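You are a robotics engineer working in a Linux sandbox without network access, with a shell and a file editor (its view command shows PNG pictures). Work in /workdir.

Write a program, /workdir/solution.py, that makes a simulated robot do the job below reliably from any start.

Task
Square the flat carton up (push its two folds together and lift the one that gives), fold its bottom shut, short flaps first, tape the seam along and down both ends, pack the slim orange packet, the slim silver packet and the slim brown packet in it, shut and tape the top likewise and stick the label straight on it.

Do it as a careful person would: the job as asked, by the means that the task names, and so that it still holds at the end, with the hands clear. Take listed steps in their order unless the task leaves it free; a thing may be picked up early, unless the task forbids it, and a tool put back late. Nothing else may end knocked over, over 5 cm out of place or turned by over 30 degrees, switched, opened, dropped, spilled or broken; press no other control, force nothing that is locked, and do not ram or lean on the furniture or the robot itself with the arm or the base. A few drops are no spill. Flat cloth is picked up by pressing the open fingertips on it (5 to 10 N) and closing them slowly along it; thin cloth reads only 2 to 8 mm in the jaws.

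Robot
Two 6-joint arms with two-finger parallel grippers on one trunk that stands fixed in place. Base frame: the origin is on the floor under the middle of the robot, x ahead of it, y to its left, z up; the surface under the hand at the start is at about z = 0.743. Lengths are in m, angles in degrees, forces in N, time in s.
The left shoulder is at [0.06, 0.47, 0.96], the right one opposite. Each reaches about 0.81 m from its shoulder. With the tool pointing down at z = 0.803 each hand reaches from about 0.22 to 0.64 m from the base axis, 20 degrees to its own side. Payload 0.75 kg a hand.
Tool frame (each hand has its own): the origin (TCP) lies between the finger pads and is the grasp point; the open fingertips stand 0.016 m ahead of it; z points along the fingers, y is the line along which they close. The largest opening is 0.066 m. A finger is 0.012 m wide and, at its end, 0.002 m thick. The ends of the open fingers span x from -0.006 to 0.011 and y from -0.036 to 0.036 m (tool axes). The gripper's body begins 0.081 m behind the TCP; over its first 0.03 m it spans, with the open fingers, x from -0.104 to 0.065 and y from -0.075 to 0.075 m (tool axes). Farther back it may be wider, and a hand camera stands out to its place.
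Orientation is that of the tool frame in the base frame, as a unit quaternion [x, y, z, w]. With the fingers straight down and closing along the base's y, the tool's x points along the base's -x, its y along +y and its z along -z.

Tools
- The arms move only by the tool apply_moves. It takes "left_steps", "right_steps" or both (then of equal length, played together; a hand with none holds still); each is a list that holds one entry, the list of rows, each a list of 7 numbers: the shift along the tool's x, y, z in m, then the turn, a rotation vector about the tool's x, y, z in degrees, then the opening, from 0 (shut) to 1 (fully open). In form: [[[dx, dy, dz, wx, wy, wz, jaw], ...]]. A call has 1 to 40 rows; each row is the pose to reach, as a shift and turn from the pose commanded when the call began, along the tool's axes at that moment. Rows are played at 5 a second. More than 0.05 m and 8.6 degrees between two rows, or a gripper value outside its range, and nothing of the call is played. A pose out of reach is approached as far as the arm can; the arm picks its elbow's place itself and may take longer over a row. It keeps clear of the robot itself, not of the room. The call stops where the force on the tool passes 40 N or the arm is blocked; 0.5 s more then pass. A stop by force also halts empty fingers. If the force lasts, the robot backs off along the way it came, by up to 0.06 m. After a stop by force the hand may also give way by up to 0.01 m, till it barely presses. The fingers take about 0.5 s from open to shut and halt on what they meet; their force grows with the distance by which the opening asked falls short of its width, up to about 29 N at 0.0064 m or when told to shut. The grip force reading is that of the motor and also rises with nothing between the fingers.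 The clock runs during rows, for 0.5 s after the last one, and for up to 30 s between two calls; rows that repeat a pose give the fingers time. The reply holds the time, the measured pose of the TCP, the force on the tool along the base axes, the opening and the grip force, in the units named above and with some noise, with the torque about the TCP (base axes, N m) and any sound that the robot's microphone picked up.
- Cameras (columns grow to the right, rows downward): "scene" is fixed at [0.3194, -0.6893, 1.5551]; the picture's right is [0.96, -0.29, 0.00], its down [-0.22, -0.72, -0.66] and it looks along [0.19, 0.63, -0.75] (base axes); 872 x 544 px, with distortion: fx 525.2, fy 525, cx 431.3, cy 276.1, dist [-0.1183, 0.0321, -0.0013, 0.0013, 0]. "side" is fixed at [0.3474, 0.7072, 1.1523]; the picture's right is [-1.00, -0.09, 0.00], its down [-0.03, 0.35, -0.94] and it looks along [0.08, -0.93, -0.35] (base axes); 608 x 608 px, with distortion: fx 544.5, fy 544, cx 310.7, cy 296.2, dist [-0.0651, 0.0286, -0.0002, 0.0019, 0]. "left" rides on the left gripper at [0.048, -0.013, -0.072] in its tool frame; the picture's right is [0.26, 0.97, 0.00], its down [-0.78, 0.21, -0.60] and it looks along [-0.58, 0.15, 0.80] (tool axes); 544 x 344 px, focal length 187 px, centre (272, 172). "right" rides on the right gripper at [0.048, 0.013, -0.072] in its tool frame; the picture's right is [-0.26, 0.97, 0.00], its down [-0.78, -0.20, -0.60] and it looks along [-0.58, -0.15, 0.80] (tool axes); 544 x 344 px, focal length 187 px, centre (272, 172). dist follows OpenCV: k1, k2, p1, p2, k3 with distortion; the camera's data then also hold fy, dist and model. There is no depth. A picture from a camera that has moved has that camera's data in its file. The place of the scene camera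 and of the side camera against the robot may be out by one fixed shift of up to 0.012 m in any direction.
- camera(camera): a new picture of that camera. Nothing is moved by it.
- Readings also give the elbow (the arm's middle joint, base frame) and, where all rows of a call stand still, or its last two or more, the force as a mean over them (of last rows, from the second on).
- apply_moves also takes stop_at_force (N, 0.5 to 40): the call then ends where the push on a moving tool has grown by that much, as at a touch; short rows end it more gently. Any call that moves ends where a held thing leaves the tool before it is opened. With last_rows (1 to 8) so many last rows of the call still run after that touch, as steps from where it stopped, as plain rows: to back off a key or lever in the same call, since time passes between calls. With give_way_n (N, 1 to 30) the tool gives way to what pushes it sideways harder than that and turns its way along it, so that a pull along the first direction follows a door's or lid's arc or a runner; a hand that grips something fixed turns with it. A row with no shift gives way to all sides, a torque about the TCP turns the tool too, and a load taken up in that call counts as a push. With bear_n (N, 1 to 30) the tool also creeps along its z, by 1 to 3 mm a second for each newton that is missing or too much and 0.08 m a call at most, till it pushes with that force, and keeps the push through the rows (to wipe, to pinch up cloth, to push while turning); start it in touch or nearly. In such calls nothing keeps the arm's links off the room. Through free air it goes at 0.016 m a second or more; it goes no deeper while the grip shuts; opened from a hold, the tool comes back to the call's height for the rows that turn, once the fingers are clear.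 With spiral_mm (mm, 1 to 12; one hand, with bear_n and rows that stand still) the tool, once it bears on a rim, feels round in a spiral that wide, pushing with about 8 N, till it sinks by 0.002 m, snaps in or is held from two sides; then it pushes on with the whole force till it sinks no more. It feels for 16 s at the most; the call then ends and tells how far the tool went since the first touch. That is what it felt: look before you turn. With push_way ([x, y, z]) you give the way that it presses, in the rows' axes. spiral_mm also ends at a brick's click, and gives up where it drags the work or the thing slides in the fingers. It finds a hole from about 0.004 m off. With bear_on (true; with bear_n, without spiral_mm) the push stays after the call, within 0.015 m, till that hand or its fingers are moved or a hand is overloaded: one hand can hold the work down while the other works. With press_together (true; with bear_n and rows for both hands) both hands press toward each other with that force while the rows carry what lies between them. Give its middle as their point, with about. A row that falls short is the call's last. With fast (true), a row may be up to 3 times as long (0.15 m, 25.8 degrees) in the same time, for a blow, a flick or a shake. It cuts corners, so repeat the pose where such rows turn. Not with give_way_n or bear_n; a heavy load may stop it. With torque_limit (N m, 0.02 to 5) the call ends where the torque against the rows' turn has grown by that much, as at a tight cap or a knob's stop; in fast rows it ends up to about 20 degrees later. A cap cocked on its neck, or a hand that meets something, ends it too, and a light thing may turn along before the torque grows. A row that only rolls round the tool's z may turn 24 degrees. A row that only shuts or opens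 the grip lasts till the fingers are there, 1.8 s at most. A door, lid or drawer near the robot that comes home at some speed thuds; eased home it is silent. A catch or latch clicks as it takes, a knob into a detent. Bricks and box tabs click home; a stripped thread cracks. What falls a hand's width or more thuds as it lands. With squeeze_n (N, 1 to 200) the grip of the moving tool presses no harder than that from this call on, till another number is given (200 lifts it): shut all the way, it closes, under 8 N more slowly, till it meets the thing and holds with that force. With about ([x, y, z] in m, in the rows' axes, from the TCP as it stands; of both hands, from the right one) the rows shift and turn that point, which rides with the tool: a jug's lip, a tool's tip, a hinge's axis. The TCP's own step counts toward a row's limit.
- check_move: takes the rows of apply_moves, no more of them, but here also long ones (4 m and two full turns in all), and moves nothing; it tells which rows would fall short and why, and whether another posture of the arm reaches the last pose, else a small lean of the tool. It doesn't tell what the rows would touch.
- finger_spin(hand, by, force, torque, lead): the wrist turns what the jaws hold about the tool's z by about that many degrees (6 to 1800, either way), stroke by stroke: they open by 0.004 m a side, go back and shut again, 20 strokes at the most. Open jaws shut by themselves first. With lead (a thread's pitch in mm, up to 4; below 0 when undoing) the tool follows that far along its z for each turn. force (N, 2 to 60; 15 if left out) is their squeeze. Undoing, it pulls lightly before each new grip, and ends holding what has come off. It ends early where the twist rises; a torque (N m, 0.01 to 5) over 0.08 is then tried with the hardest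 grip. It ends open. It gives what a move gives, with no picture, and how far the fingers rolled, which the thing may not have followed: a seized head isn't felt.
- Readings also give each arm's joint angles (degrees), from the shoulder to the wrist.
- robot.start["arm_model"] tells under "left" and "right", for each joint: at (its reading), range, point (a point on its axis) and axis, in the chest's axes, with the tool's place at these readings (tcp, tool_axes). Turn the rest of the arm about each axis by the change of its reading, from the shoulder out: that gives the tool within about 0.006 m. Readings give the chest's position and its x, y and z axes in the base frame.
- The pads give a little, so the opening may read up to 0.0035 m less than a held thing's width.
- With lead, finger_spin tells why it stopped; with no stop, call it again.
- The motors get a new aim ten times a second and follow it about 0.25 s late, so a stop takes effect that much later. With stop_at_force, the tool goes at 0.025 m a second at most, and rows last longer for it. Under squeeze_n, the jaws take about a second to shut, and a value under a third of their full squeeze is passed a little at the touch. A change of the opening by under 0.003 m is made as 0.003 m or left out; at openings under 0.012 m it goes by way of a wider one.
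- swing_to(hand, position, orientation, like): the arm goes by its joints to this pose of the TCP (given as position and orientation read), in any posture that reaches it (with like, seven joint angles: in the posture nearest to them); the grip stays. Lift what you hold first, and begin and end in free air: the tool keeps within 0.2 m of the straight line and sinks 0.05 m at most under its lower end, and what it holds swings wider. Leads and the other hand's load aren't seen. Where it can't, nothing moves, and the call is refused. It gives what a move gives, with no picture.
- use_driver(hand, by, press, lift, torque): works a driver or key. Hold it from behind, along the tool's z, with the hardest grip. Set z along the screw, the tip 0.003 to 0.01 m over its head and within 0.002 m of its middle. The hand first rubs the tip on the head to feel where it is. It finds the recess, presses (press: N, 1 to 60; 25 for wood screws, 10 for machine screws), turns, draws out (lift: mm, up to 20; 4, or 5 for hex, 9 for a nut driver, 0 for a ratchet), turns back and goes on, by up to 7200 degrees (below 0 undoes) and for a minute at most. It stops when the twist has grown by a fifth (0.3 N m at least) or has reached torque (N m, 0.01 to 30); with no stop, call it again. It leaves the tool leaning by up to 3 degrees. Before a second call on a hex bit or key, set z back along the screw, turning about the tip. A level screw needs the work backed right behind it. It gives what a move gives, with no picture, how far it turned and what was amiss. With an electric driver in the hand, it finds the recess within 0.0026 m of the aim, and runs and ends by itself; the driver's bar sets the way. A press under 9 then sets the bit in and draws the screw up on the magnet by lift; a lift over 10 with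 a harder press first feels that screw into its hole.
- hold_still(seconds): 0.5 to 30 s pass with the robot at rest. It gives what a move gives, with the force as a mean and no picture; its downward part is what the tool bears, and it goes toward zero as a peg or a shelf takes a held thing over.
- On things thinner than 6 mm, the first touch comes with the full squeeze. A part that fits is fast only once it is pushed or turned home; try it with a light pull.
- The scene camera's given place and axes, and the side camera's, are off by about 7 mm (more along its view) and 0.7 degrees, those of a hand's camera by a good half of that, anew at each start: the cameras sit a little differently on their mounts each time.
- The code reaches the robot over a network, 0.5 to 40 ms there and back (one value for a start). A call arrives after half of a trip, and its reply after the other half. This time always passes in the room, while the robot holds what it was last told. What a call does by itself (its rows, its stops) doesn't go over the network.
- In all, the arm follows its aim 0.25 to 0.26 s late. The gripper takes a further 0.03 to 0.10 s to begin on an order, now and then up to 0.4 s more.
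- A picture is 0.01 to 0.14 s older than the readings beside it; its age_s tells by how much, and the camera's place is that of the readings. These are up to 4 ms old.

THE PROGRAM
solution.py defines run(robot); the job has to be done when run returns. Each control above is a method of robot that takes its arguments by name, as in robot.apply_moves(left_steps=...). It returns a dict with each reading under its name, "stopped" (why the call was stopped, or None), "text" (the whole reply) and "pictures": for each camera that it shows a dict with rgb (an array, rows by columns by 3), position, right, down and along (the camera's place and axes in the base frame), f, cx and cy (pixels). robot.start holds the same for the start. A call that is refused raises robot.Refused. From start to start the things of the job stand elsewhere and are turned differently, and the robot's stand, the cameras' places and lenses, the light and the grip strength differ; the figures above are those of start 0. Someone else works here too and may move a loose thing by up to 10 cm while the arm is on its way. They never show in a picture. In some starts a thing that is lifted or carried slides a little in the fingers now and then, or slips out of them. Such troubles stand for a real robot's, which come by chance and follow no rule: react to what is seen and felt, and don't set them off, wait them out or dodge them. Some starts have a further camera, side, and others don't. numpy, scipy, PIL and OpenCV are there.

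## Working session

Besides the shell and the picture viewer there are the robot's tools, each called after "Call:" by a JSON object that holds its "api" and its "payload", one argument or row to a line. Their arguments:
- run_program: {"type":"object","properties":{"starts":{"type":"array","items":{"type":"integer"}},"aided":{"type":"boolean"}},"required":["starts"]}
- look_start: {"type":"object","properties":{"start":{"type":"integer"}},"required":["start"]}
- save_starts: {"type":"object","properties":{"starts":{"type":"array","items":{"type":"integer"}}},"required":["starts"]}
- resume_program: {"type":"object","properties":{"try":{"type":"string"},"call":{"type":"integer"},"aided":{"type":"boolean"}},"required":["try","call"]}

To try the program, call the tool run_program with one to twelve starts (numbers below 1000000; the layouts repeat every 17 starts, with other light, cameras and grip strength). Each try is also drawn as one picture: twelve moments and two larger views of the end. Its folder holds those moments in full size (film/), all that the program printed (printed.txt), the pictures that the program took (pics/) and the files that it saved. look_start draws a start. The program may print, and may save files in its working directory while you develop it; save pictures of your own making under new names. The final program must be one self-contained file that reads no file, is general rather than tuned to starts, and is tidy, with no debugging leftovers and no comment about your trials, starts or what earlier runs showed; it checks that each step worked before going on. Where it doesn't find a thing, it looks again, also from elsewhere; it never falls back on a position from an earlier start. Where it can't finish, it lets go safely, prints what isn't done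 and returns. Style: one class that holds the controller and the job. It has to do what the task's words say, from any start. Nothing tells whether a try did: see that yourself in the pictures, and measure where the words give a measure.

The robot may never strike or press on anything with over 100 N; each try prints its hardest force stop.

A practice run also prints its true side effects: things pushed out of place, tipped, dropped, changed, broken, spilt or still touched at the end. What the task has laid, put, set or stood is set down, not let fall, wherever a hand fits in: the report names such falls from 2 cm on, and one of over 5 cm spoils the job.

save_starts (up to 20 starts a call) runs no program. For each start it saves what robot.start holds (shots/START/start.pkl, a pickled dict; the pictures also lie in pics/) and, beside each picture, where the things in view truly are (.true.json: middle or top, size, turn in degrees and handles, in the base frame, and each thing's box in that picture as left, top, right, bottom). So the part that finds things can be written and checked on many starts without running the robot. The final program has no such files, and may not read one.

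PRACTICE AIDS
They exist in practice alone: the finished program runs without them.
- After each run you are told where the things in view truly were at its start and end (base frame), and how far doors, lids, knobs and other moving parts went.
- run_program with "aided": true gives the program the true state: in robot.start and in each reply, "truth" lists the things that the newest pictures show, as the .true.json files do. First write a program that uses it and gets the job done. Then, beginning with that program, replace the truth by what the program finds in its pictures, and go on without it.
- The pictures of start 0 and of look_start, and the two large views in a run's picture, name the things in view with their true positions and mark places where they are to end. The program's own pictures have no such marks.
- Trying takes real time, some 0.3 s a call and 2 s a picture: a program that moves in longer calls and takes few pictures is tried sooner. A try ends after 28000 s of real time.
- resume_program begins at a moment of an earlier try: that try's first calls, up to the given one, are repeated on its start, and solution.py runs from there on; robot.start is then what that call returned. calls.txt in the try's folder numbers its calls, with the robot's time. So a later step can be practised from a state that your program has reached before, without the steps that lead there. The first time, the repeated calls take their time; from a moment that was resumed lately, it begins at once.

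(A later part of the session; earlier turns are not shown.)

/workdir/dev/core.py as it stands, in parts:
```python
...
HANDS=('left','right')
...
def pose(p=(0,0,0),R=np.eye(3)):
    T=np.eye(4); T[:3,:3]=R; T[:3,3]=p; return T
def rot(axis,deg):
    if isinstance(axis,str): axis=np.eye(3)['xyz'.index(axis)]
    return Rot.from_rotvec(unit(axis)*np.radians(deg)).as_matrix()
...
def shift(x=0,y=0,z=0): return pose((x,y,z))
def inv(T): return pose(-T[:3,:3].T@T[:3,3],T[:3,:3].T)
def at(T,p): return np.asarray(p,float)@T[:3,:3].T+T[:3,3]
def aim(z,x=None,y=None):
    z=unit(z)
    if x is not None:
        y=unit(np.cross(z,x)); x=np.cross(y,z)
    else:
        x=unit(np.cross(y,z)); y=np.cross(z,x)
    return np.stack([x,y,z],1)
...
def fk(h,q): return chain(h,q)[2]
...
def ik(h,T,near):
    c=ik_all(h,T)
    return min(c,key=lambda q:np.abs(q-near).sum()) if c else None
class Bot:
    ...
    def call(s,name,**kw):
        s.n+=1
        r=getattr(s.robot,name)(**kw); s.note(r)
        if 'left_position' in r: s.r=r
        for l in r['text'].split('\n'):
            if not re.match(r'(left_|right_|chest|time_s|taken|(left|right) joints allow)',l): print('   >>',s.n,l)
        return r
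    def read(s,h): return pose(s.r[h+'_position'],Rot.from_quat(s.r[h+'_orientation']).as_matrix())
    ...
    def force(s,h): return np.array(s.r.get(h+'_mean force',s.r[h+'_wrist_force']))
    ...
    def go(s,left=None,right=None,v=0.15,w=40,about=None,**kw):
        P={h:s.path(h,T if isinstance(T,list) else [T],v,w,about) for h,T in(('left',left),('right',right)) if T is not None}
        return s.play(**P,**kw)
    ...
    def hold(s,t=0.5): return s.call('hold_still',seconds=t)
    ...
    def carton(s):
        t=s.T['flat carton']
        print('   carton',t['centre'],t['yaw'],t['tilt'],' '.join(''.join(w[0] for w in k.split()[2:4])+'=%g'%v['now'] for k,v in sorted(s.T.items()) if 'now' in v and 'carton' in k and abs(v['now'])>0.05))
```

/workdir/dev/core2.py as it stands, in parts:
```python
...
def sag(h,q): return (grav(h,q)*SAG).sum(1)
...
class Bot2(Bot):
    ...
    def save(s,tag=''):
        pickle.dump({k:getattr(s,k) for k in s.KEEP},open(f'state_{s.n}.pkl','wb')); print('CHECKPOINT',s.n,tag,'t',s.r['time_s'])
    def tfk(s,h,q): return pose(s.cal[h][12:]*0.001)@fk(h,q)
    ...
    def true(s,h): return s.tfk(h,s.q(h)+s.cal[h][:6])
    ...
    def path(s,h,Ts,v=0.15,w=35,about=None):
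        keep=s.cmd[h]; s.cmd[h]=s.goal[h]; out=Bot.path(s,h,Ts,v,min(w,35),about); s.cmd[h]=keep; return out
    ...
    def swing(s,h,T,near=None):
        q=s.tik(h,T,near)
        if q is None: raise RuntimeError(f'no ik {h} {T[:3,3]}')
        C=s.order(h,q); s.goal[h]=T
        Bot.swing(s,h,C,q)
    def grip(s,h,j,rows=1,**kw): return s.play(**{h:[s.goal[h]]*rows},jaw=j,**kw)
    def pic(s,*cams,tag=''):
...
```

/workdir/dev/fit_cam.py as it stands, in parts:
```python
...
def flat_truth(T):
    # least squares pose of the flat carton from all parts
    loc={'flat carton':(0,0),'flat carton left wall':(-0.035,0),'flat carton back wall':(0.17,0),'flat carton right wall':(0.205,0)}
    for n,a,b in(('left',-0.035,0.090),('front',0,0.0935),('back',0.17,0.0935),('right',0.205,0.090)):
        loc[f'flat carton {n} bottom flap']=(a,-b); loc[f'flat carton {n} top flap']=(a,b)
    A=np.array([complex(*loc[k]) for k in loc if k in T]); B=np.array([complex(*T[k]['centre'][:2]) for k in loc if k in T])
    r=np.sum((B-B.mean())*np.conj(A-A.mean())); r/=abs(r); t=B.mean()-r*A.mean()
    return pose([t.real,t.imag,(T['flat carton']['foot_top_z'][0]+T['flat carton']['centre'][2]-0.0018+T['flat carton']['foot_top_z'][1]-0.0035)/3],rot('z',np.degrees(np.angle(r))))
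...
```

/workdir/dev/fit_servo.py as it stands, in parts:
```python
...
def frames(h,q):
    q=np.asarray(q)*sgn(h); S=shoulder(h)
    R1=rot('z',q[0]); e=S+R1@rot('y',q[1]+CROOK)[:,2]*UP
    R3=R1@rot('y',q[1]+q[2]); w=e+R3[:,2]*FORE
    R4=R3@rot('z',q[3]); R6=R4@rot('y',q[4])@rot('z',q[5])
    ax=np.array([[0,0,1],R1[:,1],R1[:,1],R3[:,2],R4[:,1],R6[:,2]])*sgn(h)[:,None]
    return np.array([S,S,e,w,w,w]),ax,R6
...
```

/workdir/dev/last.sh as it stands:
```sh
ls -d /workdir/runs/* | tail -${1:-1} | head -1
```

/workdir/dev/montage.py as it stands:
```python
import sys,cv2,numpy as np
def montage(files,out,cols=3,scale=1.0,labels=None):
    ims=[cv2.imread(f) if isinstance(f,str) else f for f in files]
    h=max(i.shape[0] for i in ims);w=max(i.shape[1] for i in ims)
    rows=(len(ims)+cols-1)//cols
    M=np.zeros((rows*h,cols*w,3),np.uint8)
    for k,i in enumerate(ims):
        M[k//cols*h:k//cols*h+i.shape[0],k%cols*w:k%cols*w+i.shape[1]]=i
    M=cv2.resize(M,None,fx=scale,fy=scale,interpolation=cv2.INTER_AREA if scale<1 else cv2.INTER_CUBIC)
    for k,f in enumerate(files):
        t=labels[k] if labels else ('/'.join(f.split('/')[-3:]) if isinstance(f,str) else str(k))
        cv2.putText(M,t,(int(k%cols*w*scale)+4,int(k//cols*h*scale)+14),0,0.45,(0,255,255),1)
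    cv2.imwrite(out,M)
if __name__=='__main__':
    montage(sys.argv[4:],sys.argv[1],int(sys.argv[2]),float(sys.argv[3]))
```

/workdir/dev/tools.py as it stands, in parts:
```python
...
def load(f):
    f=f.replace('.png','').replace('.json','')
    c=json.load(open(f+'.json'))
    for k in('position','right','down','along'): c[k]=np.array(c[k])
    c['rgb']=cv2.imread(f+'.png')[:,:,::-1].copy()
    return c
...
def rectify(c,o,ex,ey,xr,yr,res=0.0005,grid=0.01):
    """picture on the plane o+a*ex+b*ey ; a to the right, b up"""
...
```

```bash
cd /workdir && sed -i "s/(left_|right_|chest|time_s|taken|/(left_|right_|chest|time_s|taken|stops so far|/" dev/core.py && python3 - <<'E'
import re
s=open('/workdir/dev/core2.py').read()
s=s.replace("print('CHECKPOINT',s.n,tag,'t',s.r['time_s'])","print('CHECKPOINT',s.n,tag,'t',s.r['time_s']); pickle.dump(s.log,open('log.pkl','wb'))")
open('/workdir/dev/core2.py','w').write(s)
E
cat dev/fit_servo.py | head -30
cat > dev/exp.py <<'E'
from core2 import *
from fit_cam import flat_truth
def run(robot):
    b=Bot2(robot,state=('008_start10',17)); T=b.T
    def frame():
        F=flat_truth(T); F[2,3]=0.745; b.m.update(F=F); return F[:3,3],F[:3,0],F[:3,1]
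    c,u,v=frame()
    def tip(a,z,lean,y=0):
        d=-Z*np.cos(np.radians(lean))-u*np.sin(np.radians(lean))
        return pose(c+u*a+Z*z,aim(d,x=-v))@shift(-0.003,-y,-0.016)
    ang=lambda:180-T['flat carton back wall']['now']
    def rep(): print(b.n,'zl %.1f zr %.1f'%((at(b.true('left'),[0.003,0,0.016])[2]-c[2])*1000,(at(b.true('right'),[0.003,-0.033,0.016])[2]-c[2])*1000),b.force('left').round(),b.force('right').round(),'ang',ang(),'tilt',T['flat carton']['tilt'])
    for z0 in(0.0095,0.011,0.008):
        b.go(left=tip(-0.124,0.001,-35),right=tip(0.297,z0,18,-0.033),v=0.04); rep()
        for k in range(1,5):
            b.go(left=tip(-0.122+k*0.005,0.001+k*0.002,-35),right=tip(0.291-k*0.007,z0+k*0.001,18,-0.033),v=0.04); rep()
            if ang()>6: break
        for j in range(1,5):
            if ang()>6: break
            b.go(left=tip(-0.122+k*0.005+j*0.003,0.009,-35),right=tip(0.291-k*0.007-j*0.003,z0+0.004+j*0.004,18,-0.033),v=0.04); rep()
        if ang()>6: break
        b.go(left=tip(-0.122,0.002,-35),right=tip(0.29,0.01,18,-0.033),v=0.06)
        b.go(left=tip(-0.13,0.002,-35),right=tip(0.31,0.01,18,-0.033),v=0.06); c,u,v=frame()
    b.pic('side','right'); b.save()
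    if ang()<6 and not hasattr(robot,'dry'): return
    def arc(a,push): return tip(0.12+0.17*np.cos(np.radians(a))-push,0.003+0.17*np.sin(np.radians(a))-push*0.1,18+max(0,a-20)*0.35,-0.033)
    for a0,a1 in((ang(),45),(45,60),(60,81),(81,96)):
        if a0>a1-3: continue
        b.go(left=tip(-0.116,0.001,-35),right=[arc(a,0.012) for a in np.arange(a0+3,a1+1,3)],v=0.06); rep()
    b.pic('scene','side','left'); b.save()
    for a in(90,80,70,60,50): b.go(right=arc(a,0.003),v=0.06); rep()
    b.hold(5); b.pic('scene'); b.carton(); b.save()
E
python3 dev/dry.py
```

```text
import sys,glob; sys.path.insert(0,'/workdir/dev')
from core import *
def frames(h,q):
    q=np.asarray(q)*sgn(h); S=shoulder(h)
    R1=rot('z',q[0]); e=S+R1@rot('y',q[1]+CROOK)[:,2]*UP
    R3=R1@rot('y',q[1]+q[2]); w=e+R3[:,2]*FORE
    R4=R3@rot('z',q[3]); R6=R4@rot('y',q[4])@rot('z',q[5])
    ax=np.array([[0,0,1],R1[:,1],R1[:,1],R3[:,2],R4[:,1],R6[:,2]])*sgn(h)[:,None]
    return np.array([S,S,e,w,w,w]),ax,R6
def grav(h,q):
    P,ax,R=frames(h,q); g=np.array([0,0,-1.])
    arms=[(P[2]-P[1],2),(P[3]-P[2],3),(R[:,2]*0.2,5),(-R[:,0]*0.1,6)]
    return np.array([[ax[j]@np.cross(a,g) if j<n else 0 for a,n in arms] for j in range(6)])
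if __name__=='__main__':
  for run in sorted(glob.glob('/workdir/runs/006*')):
    log=pickle.load(open(run+'/log.pkl','rb'))
    for h in HANDS:
        E=[];G=[];S=[];prev=None
        for n,cmd,r in log:
            q=np.delete(r[h+'_joint angles'],2); qc=ik(h,cmd[h],q)
            if prev is not None and qc is not None and np.abs(q-prev).max()>1 and np.abs(q-prev).max()<15:
                E.append(q-qc);G.append(grav(h,q));S.append(q-prev)
            prev=q
        E,G,S=map(np.array,(E,G,S)); print(run[-7:],h,len(E))
        for j in range(6):
            m=np.abs(S[:,j])>0.3
            A=np.c_[G[m,j],np.sign(S[m,j]),np.ones(m.sum())]
            x=np.linalg.lstsq(A,E[m,j],rcond=1e-6)[0]
            print('  ',j,x.round(2),'rms',(A@x-E[m,j]).std().round(2),'raw',E[m,j].std().round(2))
dry ok 46
```

Call:
{"api": "resume_program", "payload": {
  "try": "runs/008_start10",
  "call": 17,
  "aided": true
}}

```text
start 10: the program ran to its end; ended at 41 s after 25 calls; force stops 0; side effects: parcel right is still touched; parcel back is still touched; parcel left is still touched; picture: runs/010_start10/film.png
truly, at the start (base frame, m): flat carton middle [0.413, 0.0, 0.746], turned -82.0 degrees; slim orange packet middle [0.299, 0.311, 0.756], turned 91.0 degrees; flat carton inside top [0.369, -0.006, 0.833], turned -82.0 degrees; slim silver packet middle [0.405, 0.243, 0.756], turned -92.0 degrees; slim brown packet middle [0.491, 0.248, 0.756], turned -85.0 degrees; label middle [0.588, 0.278, 0.82], turned -69.0 degrees; flat carton left bottom flap middle [0.319, 0.022, 0.753], turned to 0.0 degrees (shut 90.0, open 0.0); flat carton front bottom flap middle [0.32, -0.013, 0.746], turned to 0.0 degrees (shut 90.0, open 0.0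); flat carton left wall middle [0.408, 0.035, 0.753], turned to 2.0 degrees (shut 90.0, open 0.0); flat carton back bottom flap middle [0.344, -0.181, 0.756], turned to 0.0 degrees (shut 90.0, open 0.0); flat carton back wall middle [0.437, -0.168, 0.756], turned to 178.0 degrees (shut 90.0, open 0.0); flat carton left top flap middle [0.497, 0.047, 0.753], turned to 0.0 degrees (shut 90.0, open 0.0); flat carton front top flap middle [0.506, 0.013, 0.746], turned to 0.0 degrees (shut 90.0, open 0.0); flat carton right bottom flap middle [0.352, -0.215, 0.749], turned to -0.0 degrees (shut 90.0, open 0.0); flat carton right wall middle [0.441, -0.203, 0.749], turned to 2.0 degrees (shut 90.0, open 0.0); flat carton back top flap middle [0.529, -0.155, 0.756], turned to 0.0 degrees (shut 90.0, open 0.0)
truly, at the end (base frame, m): flat carton middle [0.414, -0.002, 0.746], turned -83.0 degrees; slim orange packet middle [0.299, 0.311, 0.756], turned 91.0 degrees; slim silver packet middle [0.405, 0.243, 0.756], turned -92.0 degrees; slim brown packet middle [0.491, 0.248, 0.756], turned -85.0 degrees; label middle [0.588, 0.278, 0.82], turned -69.0 degrees; flat carton left wall middle [0.405, 0.065, 0.815], turned to 50.3 degrees (shut 90.0, open 0.0); flat carton right wall middle [0.436, -0.176, 0.813], turned to 50.3 degrees (shut 90.0, open 0.0); flat carton back wall middle [0.428, -0.109, 0.881], turned to 129.7 degrees (shut 90.0, open 0.0); flat carton left top flap middle [0.494, 0.077, 0.815], turned to 0.0 degrees (shut 90.0, open 0.0); flat carton left bottom flap middle [0.316, 0.053, 0.815], turned to 0.0 degrees (shut 90.0, open 0.0); flat carton right top flap middle [0.526, -0.164, 0.812], turned to -0.0 degrees (shut 90.0, open 0.0); flat carton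 back top flap middle [0.521, -0.097, 0.881], turned to 0.0 degrees (shut 90.0, open 0.0); flat carton right bottom flap middle [0.347, -0.188, 0.812], turned to -0.0 degrees (shut 90.0, open 0.0); flat carton back bottom flap middle [0.335, -0.121, 0.881], turned to 0.0 degrees (shut 90.0, open 0.0); flat carton front top flap middle [0.507, 0.01, 0.747], turned to 0.6 degrees (shut 90.0, open 0.0); flat carton front bottom flap middle [0.32, -0.014, 0.746], turned to 0.2 degrees (shut 90.0, open 0.0)
truly, parts that move: flat carton left bottom flap turns from 90 (shut) to 0 (open) degrees: 0 at the start, 0 to 0 on the way, 0 at the end; flat carton front bottom flap turns from 90 (shut) to 0 (open) degrees: 0 at the start, 0 to 0.2 on the way, 0.2 at the end; flat carton left wall turns from 90 (shut) to 0 (open) degrees: 2 at the start, 2 to 114.7 on the way, 50.3 at the end; flat carton back bottom flap turns from 90 (shut) to 0 (open) degrees: 0 at the start, 0 to 0 on the way, 0 at the end; flat carton back wall turns from 90 (shut) to 0 (open) degrees: 178 at the start, 65.3 to 178 on the way, 129.7 at the end; flat carton left top flap turns from 90 (shut) to 0 (open) degrees: 0 at the start, 0 to 0 on the way, 0 at the end; flat carton front top flap turns from 90 (shut) to 0 (open) degrees: 0 at the start, 0 to 0.6 on the way, 0.6 at the end; flat carton right bottom flap turns from 90 (shut) to 0 (open) degrees: -0 at the start, -0 to -0 on the way, -0 at the end
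```

```bash
cd /workdir && cat $(dev/last.sh)/out.txt
```

```text
18 zl 1.3 zr 8.0 [ 1. -0.  2.] [-0.  1.  0.] ang 2.0 tilt 0
19 zl 0.7 zr 9.9 [-4.  5.  1.] [-3. -3.  1.] ang 2.0 tilt 0
20 zl 1.1 zr 9.3 [-3.  6.  2.] [-3. -6.  1.] ang 2.0 tilt 0
21 zl 1.8 zr 9.9 [-3.  8.  1.] [-3. -9.  1.] ang 2.0 tilt 0
22 zl 0.6 zr 11.2 [-3. 12.  0.] [ -2. -10.   1.] ang 2.0 tilt 0
23 zl 0.3 zr 12.7 [-4. 14.  3.] [  1. -14.  -2.] ang 2.9000000000000057 tilt 0
24 zl 0.3 zr 15.6 [-6. 18.  4.] [  1. -16.  -2.] ang 4.0 tilt 0
25 zl 0.7 zr 20.3 [-7. 19.  5.] [  2. -16.  -2.] ang 5.5 tilt 0
26 zl 0.5 zr 24.5 [-7. 21.  7.] [  1. -18.  -1.] ang 6.900000000000006 tilt 0
CHECKPOINT 28  t 21.4
29 zl 0.4 zr 123.8 [ 2.  3. -3.] [-1. -4. -1.] ang 45.099999999999994 tilt 0
30 zl 0.4 zr 150.3 [ 2.  2. -2.] [ 0. -3.  0.] ang 60.400000000000006 tilt 0
31 zl 0.5 zr 172.4 [ 2.  2. -4.] [-2. -4.  4.] ang 84.1 tilt 0
32 zl 0.6 zr 169.3 [ 2.  3. -3.] [-3. -6. -1.] ang 114.6 tilt 1
CHECKPOINT 35  t 30.0
36 zl 0.7 zr 171.9 [ 1.  1. -2.] [ 4.  0. -1.] ang 101.2 tilt 1
37 zl 0.7 zr 173.8 [ 2. -1. -2.] [4. 2. 3.] ang 91.7 tilt 0
38 zl 0.7 zr 172.2 [ 0.  0. -2.] [0. 1. 6.] ang 82.3 tilt 0
39 zl 0.7 zr 161.2 [ 2. -1. -1.] [ 1. -1.  3.] ang 68.4 tilt 0
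40 zl 0.7 zr 134.0 [ 1.  0. -1.] [ 1. -1.  3.] ang 50.400000000000006 tilt 0
   carton [0.414, -0.002, 0.746] -83.0 0 bw=129.7 fb=0.2 ft=0.6 lw=50.3 rw=50.3
CHECKPOINT 42  t 41.2
```

```bash
cd /workdir && R=runs/010_start10; python3 dev/montage.py v/m.png 2 0.9 $R/p033_scene_.png $R/p034_side_.png
```

```text
(no output)
```

View /workdir/v/m.png

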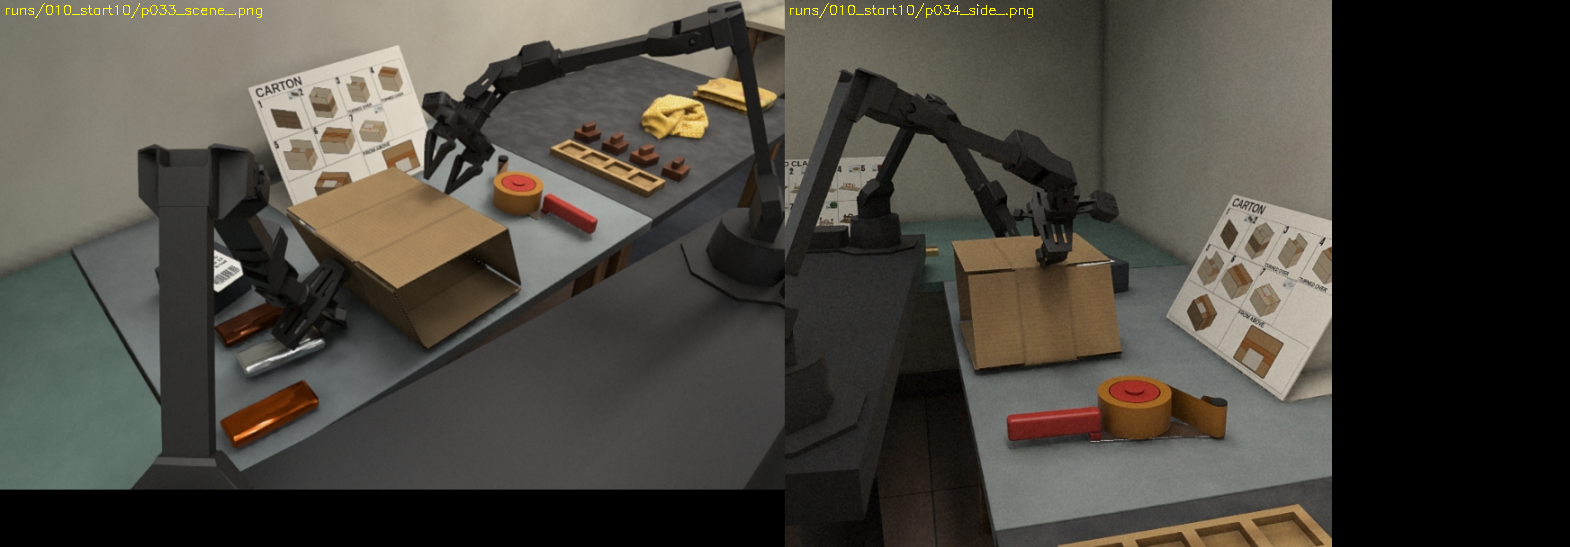

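```bash
cd /workdir && cat > dev/fit_k.py <<'E'
import sys; sys.path.insert(0,'/workdir/dev')
from core2 import *
log=pickle.load(open(sys.argv[1]+'/log.pkl','rb'))
for h in HANDS:
    E=[];TQ=[]
    for n,cmd,r in log:
        q=np.delete(r[h+'_joint angles'],2); qc=ik(h,cmd[h],q); P,ax,R=frames(h,q); p=fk(h,q)[:3,3]
        F=np.array(r[h+'_wrist_force']); t=np.array(r[h+'_ft_torque'])
        TQ.append([ax[j]@(np.cross(p-P[j],F)+t) for j in range(6)]); E.append(q-qc-sag(h,q))
    E=np.array(E);TQ=np.array(TQ)
    for j in range(6):
        x=np.polyfit(TQ[:,j],E[:,j],1); print(h,j,'deg/Nm',x.round(2),'kp',round(57.3/x[0]),'rms',(np.polyval(x,TQ[:,j])-E[:,j]).std().round(2),'range',np.ptp(TQ[:,j]).round(2))
E
python3 dev/fit_k.py runs/010_start10
cat > dev/exp.py <<'E'
from core2 import *
def run(robot):
    b=Bot2(robot,state=('010_start10',42)); T=b.T
    F=b.m['F']; c,u,v=F[:3,3],F[:3,0],F[:3,1]
    def tip(a,z,lean,y=0):
        d=-Z*np.cos(np.radians(lean))-u*np.sin(np.radians(lean))
        return pose(c+u*a+Z*z,aim(d,x=-v))@shift(-0.003,-y,-0.016)
    ang=lambda:round(180-T['flat carton back wall']['now'],1)
    def rep(t=''): print(b.n,t,b.force('left').round(),b.force('right').round(),'ang',ang(),'tilt',T['flat carton']['tilt'],T['flat carton']['centre'])
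    def arc(a,r=0.16): return tip(0.123+r*np.cos(np.radians(a)),0.003+r*np.sin(np.radians(a)),50)
    b.go(right=shift(*(u*0.10+Z*0.08))@b.goal['right'],v=0.1); rep('released'); b.hold(3); rep(); b.pic('scene'); b.save()
E
python3 dev/dry.py
```

```text
left 0 deg/Nm [ 0.69 -0.16] kp 83 rms 0.27 range 4.93
left 1 deg/Nm [ 0.1 -0.1] kp 585 rms 0.46 range 3.07
left 2 deg/Nm [0.32 0.04] kp 182 rms 0.17 range 6.58
left 3 deg/Nm [ 0.67 -0.03] kp 86 rms 0.26 range 1.51
left 4 deg/Nm [ 0.2  -0.14] kp 281 rms 0.08 range 0.95
left 5 deg/Nm [ 2.74 -0.08] kp 21 rms 0.25 range 0.17
right 0 deg/Nm [ 0.68 -0.24] kp 85 rms 0.49 range 7.64
right 1 deg/Nm [ 0.32 -0.06] kp 181 rms 0.61 range 4.68
right 2 deg/Nm [0.41 0.08] kp 139 rms 0.19 range 4.36
right 3 deg/Nm [ 0.73 -0.  ] kp 78 rms 0.21 range 3.91
right 4 deg/Nm [0.1  0.03] kp 550 rms 0.12 range 1.74
right 5 deg/Nm [ 4.7  -0.04] kp 12 rms 0.27 range 0.3
dry ok 5
```

Call:
{"api": "resume_program", "payload": {
  "try": "runs/010_start10",
  "call": 42,
  "aided": true
}}

```text
start 10: the program ran to its end; ended at 47 s after 3 calls; force stops 0; side effects: none; picture: runs/011_start10/film.png
truly, at the start (base frame, m): flat carton middle [0.413, 0.0, 0.746], turned -82.0 degrees; slim orange packet middle [0.299, 0.311, 0.756], turned 91.0 degrees; flat carton inside top [0.369, -0.006, 0.833], turned -82.0 degrees; slim silver packet middle [0.405, 0.243, 0.756], turned -92.0 degrees; slim brown packet middle [0.491, 0.248, 0.756], turned -85.0 degrees; label middle [0.588, 0.278, 0.82], turned -69.0 degrees; flat carton left bottom flap middle [0.319, 0.022, 0.753], turned to 0.0 degrees (shut 90.0, open 0.0); flat carton front bottom flap middle [0.32, -0.013, 0.746], turned to 0.0 degrees (shut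 90.0, open 0.0); flat carton left wall middle [0.408, 0.035, 0.753], turned to 2.0 degrees (shut 90.0, open 0.0); flat carton back bottom flap middle [0.344, -0.181, 0.756], turned to 0.0 degrees (shut 90.0, open 0.0); flat carton back wall middle [0.437, -0.168, 0.756], turned to 178.0 degrees (shut 90.0, open 0.0); flat carton left top flap middle [0.497, 0.047, 0.753], turned to 0.0 degrees (shut 90.0, open 0.0); flat carton front top flap middle [0.506, 0.013, 0.746], turned to 0.0 degrees (shut 90.0, open 0.0); flat carton right bottom flap middle [0.352, -0.215, 0.749], turned to -0.0 degrees (shut 90.0, open 0.0); flat carton right wall middle [0.441, -0.203, 0.749], turned to 2.0 degrees (shut 90.0, open 0.0); flat carton back top flap middle [0.529, -0.155, 0.756], turned to 0.0 degrees (shut 90.0, open 0.0)
truly, at the end (base frame, m): flat carton middle [0.413, -0.005, 0.746], turned -83.0 degrees; slim orange packet middle [0.299, 0.311, 0.756], turned 91.0 degrees; flat carton inside top [0.369, -0.01, 0.833], turned -83.0 degrees; slim silver packet middle [0.405, 0.243, 0.756], turned -92.0 degrees; slim brown packet middle [0.491, 0.248, 0.756], turned -85.0 degrees; label middle [0.588, 0.278, 0.82], turned -69.0 degrees; flat carton left wall middle [0.406, 0.054, 0.807], turned to 42.6 degrees (shut 90.0, open 0.0); flat carton left top flap middle [0.495, 0.065, 0.807], turned to 0.0 degrees (shut 90.0, open 0.0); flat carton left bottom flap middle [0.317, 0.042, 0.807], turned to 0.0 degrees (shut 90.0, open 0.0); flat carton front bottom flap middle [0.32, -0.016, 0.746], turned to 0.2 degrees (shut 90.0, open 0.0); flat carton back wall middle [0.429, -0.129, 0.865], turned to 137.4 degrees (shut 90.0, open 0.0); flat carton right wall middle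 [0.436, -0.187, 0.805], turned to 42.6 degrees (shut 90.0, open 0.0); flat carton back top flap middle [0.522, -0.117, 0.865], turned to 0.0 degrees (shut 90.0, open 0.0); flat carton right top flap middle [0.525, -0.176, 0.804], turned to -0.0 degrees (shut 90.0, open 0.0); flat carton back bottom flap middle [0.336, -0.14, 0.865], turned to 0.0 degrees (shut 90.0, open 0.0); flat carton right bottom flap middle [0.347, -0.198, 0.804], turned to -0.0 degrees (shut 90.0, open 0.0)
truly, parts that move: flat carton left bottom flap turns from 90 (shut) to 0 (open) degrees: 0 at the start, 0 to 0 on the way, 0 at the end; flat carton front bottom flap turns from 90 (shut) to 0 (open) degrees: 0 at the start, 0 to 0.2 on the way, 0.2 at the end; flat carton left wall turns from 90 (shut) to 0 (open) degrees: 2 at the start, 2 to 114.7 on the way, 42.6 at the end; flat carton back bottom flap turns from 90 (shut) to 0 (open) degrees: 0 at the start, 0 to 0 on the way, 0 at the end; flat carton back wall turns from 90 (shut) to 0 (open) degrees: 178 at the start, 65.3 to 178 on the way, 137.4 at the end; flat carton left top flap turns from 90 (shut) to 0 (open) degrees: 0 at the start, 0 to 0 on the way, 0 at the end; flat carton front top flap turns from 90 (shut) to 0 (open) degrees: 0 at the start, 0 to 0.6 on the way, 0.6 at the end; flat carton right bottom flap turns from 90 (shut) to 0 (open) degrees: -0 at the start, -0 to -0 on the way, -0 at the end
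```

```bash
cd /workdir && cat $(dev/last.sh)/out.txt
```

```text
43 released [ 1. -1. -2.] [-1.  0. -1.] ang 42.6 tilt 0 [0.413, -0.005, 0.746]
44  [ 1. -1. -2.] [-0.  0. -2.] ang 42.6 tilt 0 [0.413, -0.005, 0.746]
CHECKPOINT 45  t 46.9
```

```bash
cd /workdir && python3 - <<'E'
import sys; sys.path.insert(0,'dev')
from tools import *; from montage import montage
import cv2
a=cv2.imread('runs/008_start10/p003_right_.png')[0:160,150:290]; b=cv2.imread('runs/008_start10/p006_right_.png')[0:160,130:270]
ims=[cv2.resize(i,None,fx=5,fy=5,interpolation=cv2.INTER_CUBIC) for i in(a,b)]
ims=[(255*(i/255.)**0.6).astype('uint8') for i in ims]
montage(ims,'v/m.png',2,1.0)
o=np.array([0.498,-0.405,0.745]); ex=np.array([np.cos(np.radians(2)),np.sin(np.radians(2)),0]); ey=np.array([-ex[1],ex[0],0])
ims=[]
for f,z in(('runs/007_start10/p009_right_',0.054),('runs/008_start10/p009_right_',0.044),('runs/008_start10/p003_right_',0.054),('runs/007_start10/p009_right_',0.002)):
    ims.append(rectify(load(f),o+[0,0,z],ex,ey,(-0.17,0.18),(-0.08,0.08),0.0005))
ims=[(255*(i/255.)**0.7).astype('uint8') for i in ims]
montage(ims,'v/a.png',2,1.0)
E
```

```text
(no output)
```

View /workdir/v/m.png

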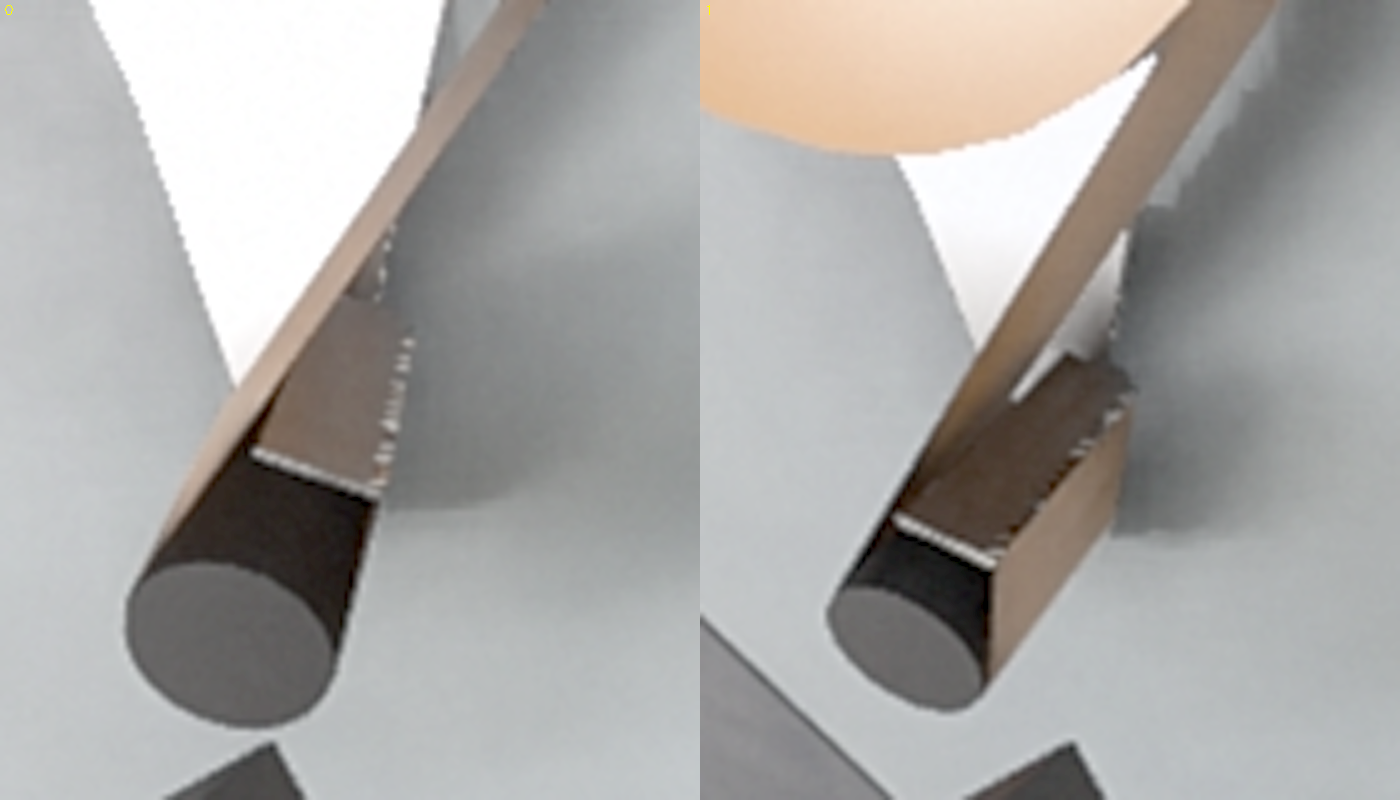

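View /workdir/v/a.png

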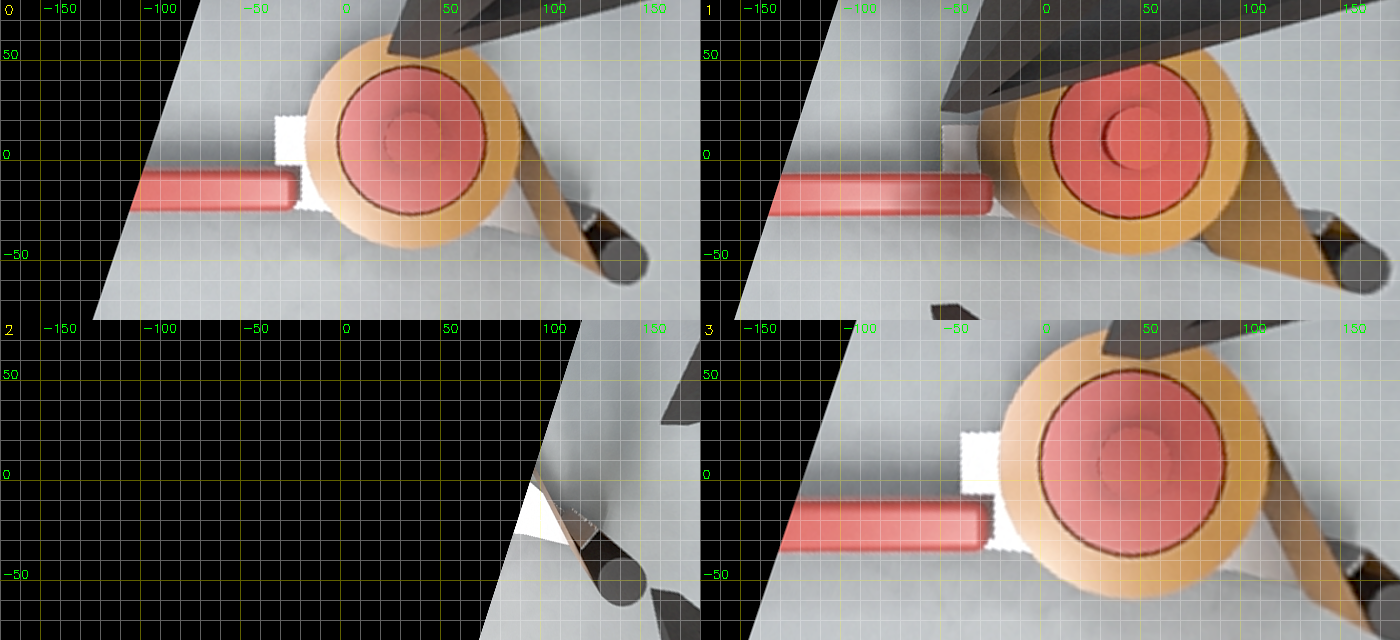

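```bash
cd /workdir
cat > dev/exp.py <<'E'
from core2 import *
from fit_cam import flat_truth
def run(robot):
    b=Bot2(robot,10); T=b.T
    F=flat_truth(T); F[2,3]=0.745; b.m['F']=F; c,u,v=F[:3,3],F[:3,0],F[:3,1]
    G=pose([0.498,-0.405,0.745],rot('z',2))
    hold=pose([-0.055,-0.018,0.026],aim([np.sin(.44),0,-np.cos(.44)],x=[-1,0,0])); b.m['hold']=hold
    b.swing('right',shift(z=0.08)@G@hold); b.go(right=G@hold,jaw=0.7,v=0.1); b.rep('','right'); b.grip('right',0); b.rep('','right')
    b.go(right=shift(z=0.15)@G@hold,v=0.1); b.rep('','right'); b.pic('side','right'); print(T.get('red tape gun'))
    def gun(a,z,pitch):
        X=-Z*np.sin(np.radians(pitch))+u*np.cos(np.radians(pitch))
        return pose(c+u*a+Z*z,aim(-v,x=X))@shift(-0.1415,0.0505,-0.029)@hold
    b.go(right=gun(0.24,0.08,70)); b.rep('','right')
    L=lambda z:pose(c-u*0.09+Z*z,aim(-Z+u*0.8,x=-v))@shift(-0.003,0,-0.016)
    b.swing('left',L(0.05)); b.go(left=L(-0.005),jaw=0); b.pic('scene','side','right'); print(T.get('red tape gun'),at(b.true('right')@inv(hold),[0,0,0.029])); b.save()
    def rep(t=''): print(b.n,t,'roller',(at(inv(F)@b.true('right')@inv(hold),[0.1415,-0.0505,0.029])*1000).round(),'F',b.force('right').round(1),b.r['right_ft_torque'],'w',b.r['right_gripper_width'],T['flat carton']['centre'])
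    for z in(0.04,0.03,0.022,0.014): b.go(right=gun(0.24,z,70),v=0.05); rep(z)
    for a in(0.22,0.18,0.14): b.go(right=gun(a,0.014,70),v=0.05); rep(a)
    b.pic('scene','side','right','left'); b.save()
    b.go(right=gun(0.10,0.05,70),v=0.05); rep('up'); b.pic('scene','right')
    for p in(90,110): b.go(right=gun(0.10,0.06,p),v=0.05); rep(p); b.pic('scene','right')
    b.go(right=gun(0.10,0.11,110),v=0.05); rep('up'); b.pic('scene','side','right'); b.save(); print(list(T))
E
python3 dev/dry.py && grep " r p" /tmp/dry/out.txt
```

```text
Traceback (most recent call last):
  File "/workdir/dev/dry.py", line 43, in <module>
    g={}; exec(compile(src,'/workdir/dev/exp.py','exec'),g); f=Fake(start,m and f'/workdir/runs/{m.group(1)}/state_{m.group(2)}.pkl'); g['run'](f); print('dry ok',round(f.t),file=out)
                                                                                                                                       ~~~~~~~~^^^
  File "/workdir/dev/exp.py", line 13, in run
    b.go(right=gun(0.24,0.08,70)); b.rep('','right')
    ~~~~^^^^^^^^^^^^^^^^^^^^^^^^^
  File "/workdir/dev/core.py", line 116, in go
    return s.play(**P,**kw)
           ~~~~~~^^^^^^^^^^
  File "/workdir/dev/core2.py", line 37, in play
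    if q is None or np.abs(q-s.qg[h]).max()>40: raise RuntimeError(f'no ik {h} {T[:3,3]} {s.qg[h]} {q}')
                                                ^^^^^^^^^^^^^^^^^^^^^^^^^^^^^^^^^^^^^^^^^^^^^^^^^^^^^^^^
RuntimeError: no ik right [ 0.4439 -0.2942  0.9792] [ 22.3462  -7.3813 130.4191  -2.5204   5.674  102.6186] [ 24.9843  -7.2893 130.7223 -47.3403   4.727  155.1939]
```

```bash
cd /workdir && python3 - <<'E'
s=open('dev/exp.py').read()
s=s.replace("c+u*a+Z*z,aim(-v","c+u*(a-0.06)+Z*z,aim(-v").replace("b.go(right=gun(0.24,0.08,70))","b.go(right=[shift(y=0.2)@b.goal['right'],gun(0.24,0.08,70)])")
open('dev/exp.py','w').write(s)
E
python3 dev/dry.py && grep " r p" /tmp/dry/out.txt
```

```text
Traceback (most recent call last):
  File "/workdir/dev/dry.py", line 43, in <module>
    g={}; exec(compile(src,'/workdir/dev/exp.py','exec'),g); f=Fake(start,m and f'/workdir/runs/{m.group(1)}/state_{m.group(2)}.pkl'); g['run'](f); print('dry ok',round(f.t),file=out)
                                                                                                                                       ~~~~~~~~^^^
  File "/workdir/dev/exp.py", line 13, in run
    b.go(right=[shift(y=0.2)@b.goal['right'],gun(0.24,0.08,70)]); b.rep('','right')
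    ~~~~^^^^^^^^^^^^^^^^^^^^^^^^^^^^^^^^^^^^^^^^^^^^^^^^^^^^^^^^
  File "/workdir/dev/core.py", line 116, in go
    return s.play(**P,**kw)
           ~~~~~~^^^^^^^^^^
  File "/workdir/dev/core2.py", line 37, in play
    if q is None or np.abs(q-s.qg[h]).max()>40: raise RuntimeError(f'no ik {h} {T[:3,3]} {s.qg[h]} {q}')
                                                ^^^^^^^^^^^^^^^^^^^^^^^^^^^^^^^^^^^^^^^^^^^^^^^^^^^^^^^^
RuntimeError: no ik right [ 0.4391 -0.1762  0.9792] [ 42.6079   3.6011 117.2976 -59.5264  18.5595 171.2969] [  43.97      3.6662  117.606   -68.3412   19.9999 -173.1417]
```

```bash
cd /workdir && python3 - <<'E'
s=open('dev/exp.py').read()
s=s.replace("b.go(right=[shift(y=0.2)@b.goal['right'],gun(0.24,0.08,70)])","b.swing('right',gun(0.24,0.10,70),near=[40,0,110,100,-20,0])")
open('dev/exp.py','w').write(s)
E
python3 dev/dry.py && grep " r p" /tmp/dry/out.txt
```

```text
dry ok 26
2  r p 0.444,-0.426,0.772 e 1,-1,1 r 0.2,-0.3,-0.2 F 0,0,0 w 46.2 q 5,22,130,-24,7,37
3  r p 0.444,-0.426,0.772 e 1,-1,1 r 0.2,-0.3,-0.2 F 0,0,0 w 0.0 q 5,22,130,-24,7,37
4  r p 0.450,-0.425,0.937 e 6,-0,16 r 0.3,-2.3,0.0 F 0,0,0 w 0.0 q 5,-2,121,1,36,11
7  r p 0.436,-0.138,1.050 e 1,3,9 r 1.3,-0.8,-0.1 F 0,0,0 w 0.0 q 57,10,103,107,-51,86
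```

Call:
{"api": "run_program", "payload": {
  "starts": [10],
  "aided": true
}}

```text
start 10: the program ran to its end; ended at 7 s after 7 calls; force stops 0; side effects: parcel gun is still touched; picture: runs/012_start10/film.png
truly, at the start (base frame, m): flat carton middle [0.413, 0.0, 0.746], turned -82.0 degrees; slim orange packet middle [0.299, 0.311, 0.756], turned 91.0 degrees; flat carton inside top [0.369, -0.006, 0.833], turned -82.0 degrees; slim silver packet middle [0.405, 0.243, 0.756], turned -92.0 degrees; slim brown packet middle [0.491, 0.248, 0.756], turned -85.0 degrees; label middle [0.588, 0.278, 0.82], turned -69.0 degrees; flat carton left bottom flap middle [0.319, 0.022, 0.753], turned to 0.0 degrees (shut 90.0, open 0.0); flat carton front bottom flap middle [0.32, -0.013, 0.746], turned to 0.0 degrees (shut 90.0, open 0.0); flat carton left wall middle [0.408, 0.035, 0.753], turned to 2.0 degrees (shut 90.0, open 0.0); flat carton back bottom flap middle [0.344, -0.181, 0.756], turned to 0.0 degrees (shut 90.0, open 0.0); flat carton back wall middle [0.437, -0.168, 0.756], turned to 178.0 degrees (shut 90.0, open 0.0); flat carton left top flap middle [0.497, 0.047, 0.753], turned to 0.0 degrees (shut 90.0, open 0.0); flat carton front top flap middle [0.506, 0.013, 0.746], turned to 0.0 degrees (shut 90.0, open 0.0); flat carton right bottom flap middle [0.352, -0.215, 0.749], turned to -0.0 degrees (shut 90.0, open 0.0); flat carton right wall middle [0.441, -0.203, 0.749], turned to 2.0 degrees (shut 90.0, open 0.0); flat carton back top flap middle [0.529, -0.155, 0.756], turned to 0.0 degrees (shut 90.0, open 0.0)
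truly, at the end (base frame, m): flat carton middle [0.413, 0.0, 0.746], turned -82.0 degrees; slim orange packet middle [0.299, 0.311, 0.756], turned 91.0 degrees; flat carton inside top [0.369, -0.006, 0.833], turned -82.0 degrees; slim silver packet middle [0.405, 0.243, 0.756], turned -92.0 degrees; slim brown packet middle [0.491, 0.248, 0.756], turned -85.0 degrees; label middle [0.588, 0.278, 0.82], turned -69.0 degrees; red tape gun middle [0.498, -0.409, 0.901], turned 1.0 degrees; flat carton right wall middle [0.441, -0.203, 0.749], turned to 2.0 degrees (shut 90.0, open 0.0); flat carton right bottom flap middle [0.352, -0.215, 0.749], turned to -0.0 degrees (shut 90.0, open 0.0); flat carton right top flap middle [0.531, -0.19, 0.749], turned to -0.0 degrees (shut 90.0, open 0.0); flat carton back wall middle [0.437, -0.168, 0.756], turned to 178.0 degrees (shut 90.0, open 0.0); flat carton back bottom flap middle [0.344, -0.181, 0.756], turned to 0.0 degrees (shut 90.0, open 0.0); block holder middle [0.527, -0.694, 0.755], turned 5.0 degrees; flat carton back top flap middle [0.529, -0.155, 0.756], turned to 0.0 degrees (shut 90.0, open 0.0); label feeder middle [0.612, 0.288, 0.782], turned -69.0 degrees; flat carton left wall middle [0.408, 0.035, 0.753], turned to 2.0 degrees (shut 90.0, open 0.0)
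truly, parts that move: flat carton left bottom flap turns from 90 (shut) to 0 (open) degrees: 0 at the start, 0 to 0 on the way, 0 at the end; flat carton front bottom flap turns from 90 (shut) to 0 (open) degrees: 0 at the start, 0 to 0 on the way, 0 at the end; flat carton left wall turns from 90 (shut) to 0 (open) degrees: 2 at the start, 2 to 2 on the way, 2 at the end; flat carton back bottom flap turns from 90 (shut) to 0 (open) degrees: 0 at the start, 0 to 0 on the way, 0 at the end; flat carton back wall turns from 90 (shut) to 0 (open) degrees: 178 at the start, 178 to 178 on the way, 178 at the end; flat carton left top flap turns from 90 (shut) to 0 (open) degrees: 0 at the start, 0 to 0 on the way, 0 at the end; flat carton front top flap turns from 90 (shut) to 0 (open) degrees: 0 at the start, 0 to 0 on the way, 0 at the end; flat carton right bottom flap turns from 90 (shut) to 0 (open) degrees: -0 at the start, -0 to -0 on the way, -0 at the end
','right')
    ~~~~~~~^^^^^^^^^^^^^^^^^^^^^^^^^^^^^^^^^^^^^^^^^^^^^^^^^^^^^
  File "/workdir/dev/core2.py", line 57, in swing
    Bot.swing(s,h,C,q)
    ~~~~~~~~~^^^^^^^^^
  File "/workdir/dev/core.py", line 127, in swing
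    r=s.call('swing_to',hand=h,position=T[:3,3].tolist(),orientation=Rot.from_matrix(T[:3,:3]).as_quat().tolist(),like=np.insert(q,2,0).tolist())
  File "/workdir/dev/core.py", line 69, in call
    r=getattr(s.robot,name)(**kw); s.note(r)
           ~~~~~~~~~~~~^^
Refused: it found no way there; nothing moved
```

```bash
cd /workdir && R=$(dev/last.sh); cat $R/out.txt; python3 dev/montage.py v/m.png 3 0.65 $R/p*scene*.png
```

```text
2  r p 0.443,-0.426,0.771 e -1,-1,0 r 0.2,0.2,-0.3 F 0,0,1 w 45.9 q 6,22,130,-21,7,34
3  r p 0.443,-0.425,0.771 e -1,-0,-0 r 0.1,0.0,0.0 F -0,0,3 w 21.8 q 6,22,130,-22,7,35
4  r p 0.440,-0.428,0.914 e -4,-3,-7 r -0.3,1.2,-0.1 F 0,0,-6 w 21.8 q 5,0,123,1,36,11
{'name': 'red tape gun', 'centre': [0.498, -0.409, 0.901], 'size': [0.307, 0.125, 0.058], 'yaw': 1.0, 'tilt': 15, 'foot_top_z': [0.833, 0.969], 'handles': [[0.408, -0.428, 0.925]]}
Traceback (most recent call last):
  File "solution.py", line 10, in run
    g['run'](robot)
    ~~~~~~~~^^^^^^^
  File "exp.py", line 13, in run
    b.swing('right',gun(0.24,0.10,70),near=[40,0,110,100,-20,0]); b.rep('','right')
    ~~~~~~~^^^^^^^^^^^^^^^^^^^^^^^^^^^^^^^^^^^^^^^^^^^^^^^^^^^^^
  File "/workdir/dev/core2.py", line 57, in swing
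    Bot.swing(s,h,C,q)
    ~~~~~~~~~^^^^^^^^^
  File "/workdir/dev/core.py", line 127, in swing
    r=s.call('swing_to',hand=h,position=T[:3,3].tolist(),orientation=Rot.from_matrix(T[:3,:3]).as_quat().tolist(),like=np.insert(q,2,0).tolist())
  File "/workdir/dev/core.py", line 69, in call
    r=getattr(s.robot,name)(**kw); s.note(r)
Refused: it found no way there; nothing moved
[ WARN:0@0.008] global loadsave.cpp:275 findDecoder imread_('/workdir/runs/012_start10/p*scene*.png'): can't open/read file: check file path/integrity
Traceback (most recent call last):
  File "/workdir/dev/montage.py", line 15, in <module>
    montage(sys.argv[4:],sys.argv[1],int(sys.argv[2]),float(sys.argv[3]))
    ~~~~~~~^^^^^^^^^^^^^^^^^^^^^^^^^^^^^^^^^^^^^^^^^^^^^^^^^^^^^^^^^^^^^^
  File "/workdir/dev/montage.py", line 4, in montage
    h=max(i.shape[0] for i in ims);w=max(i.shape[1] for i in ims)
  File "/workdir/dev/montage.py", line 4, in <genexpr>
    h=max(i.shape[0] for i in ims);w=max(i.shape[1] for i in ims)
          ^^^^^^^
AttributeError: 'NoneType' object has no attribute 'shape'
```

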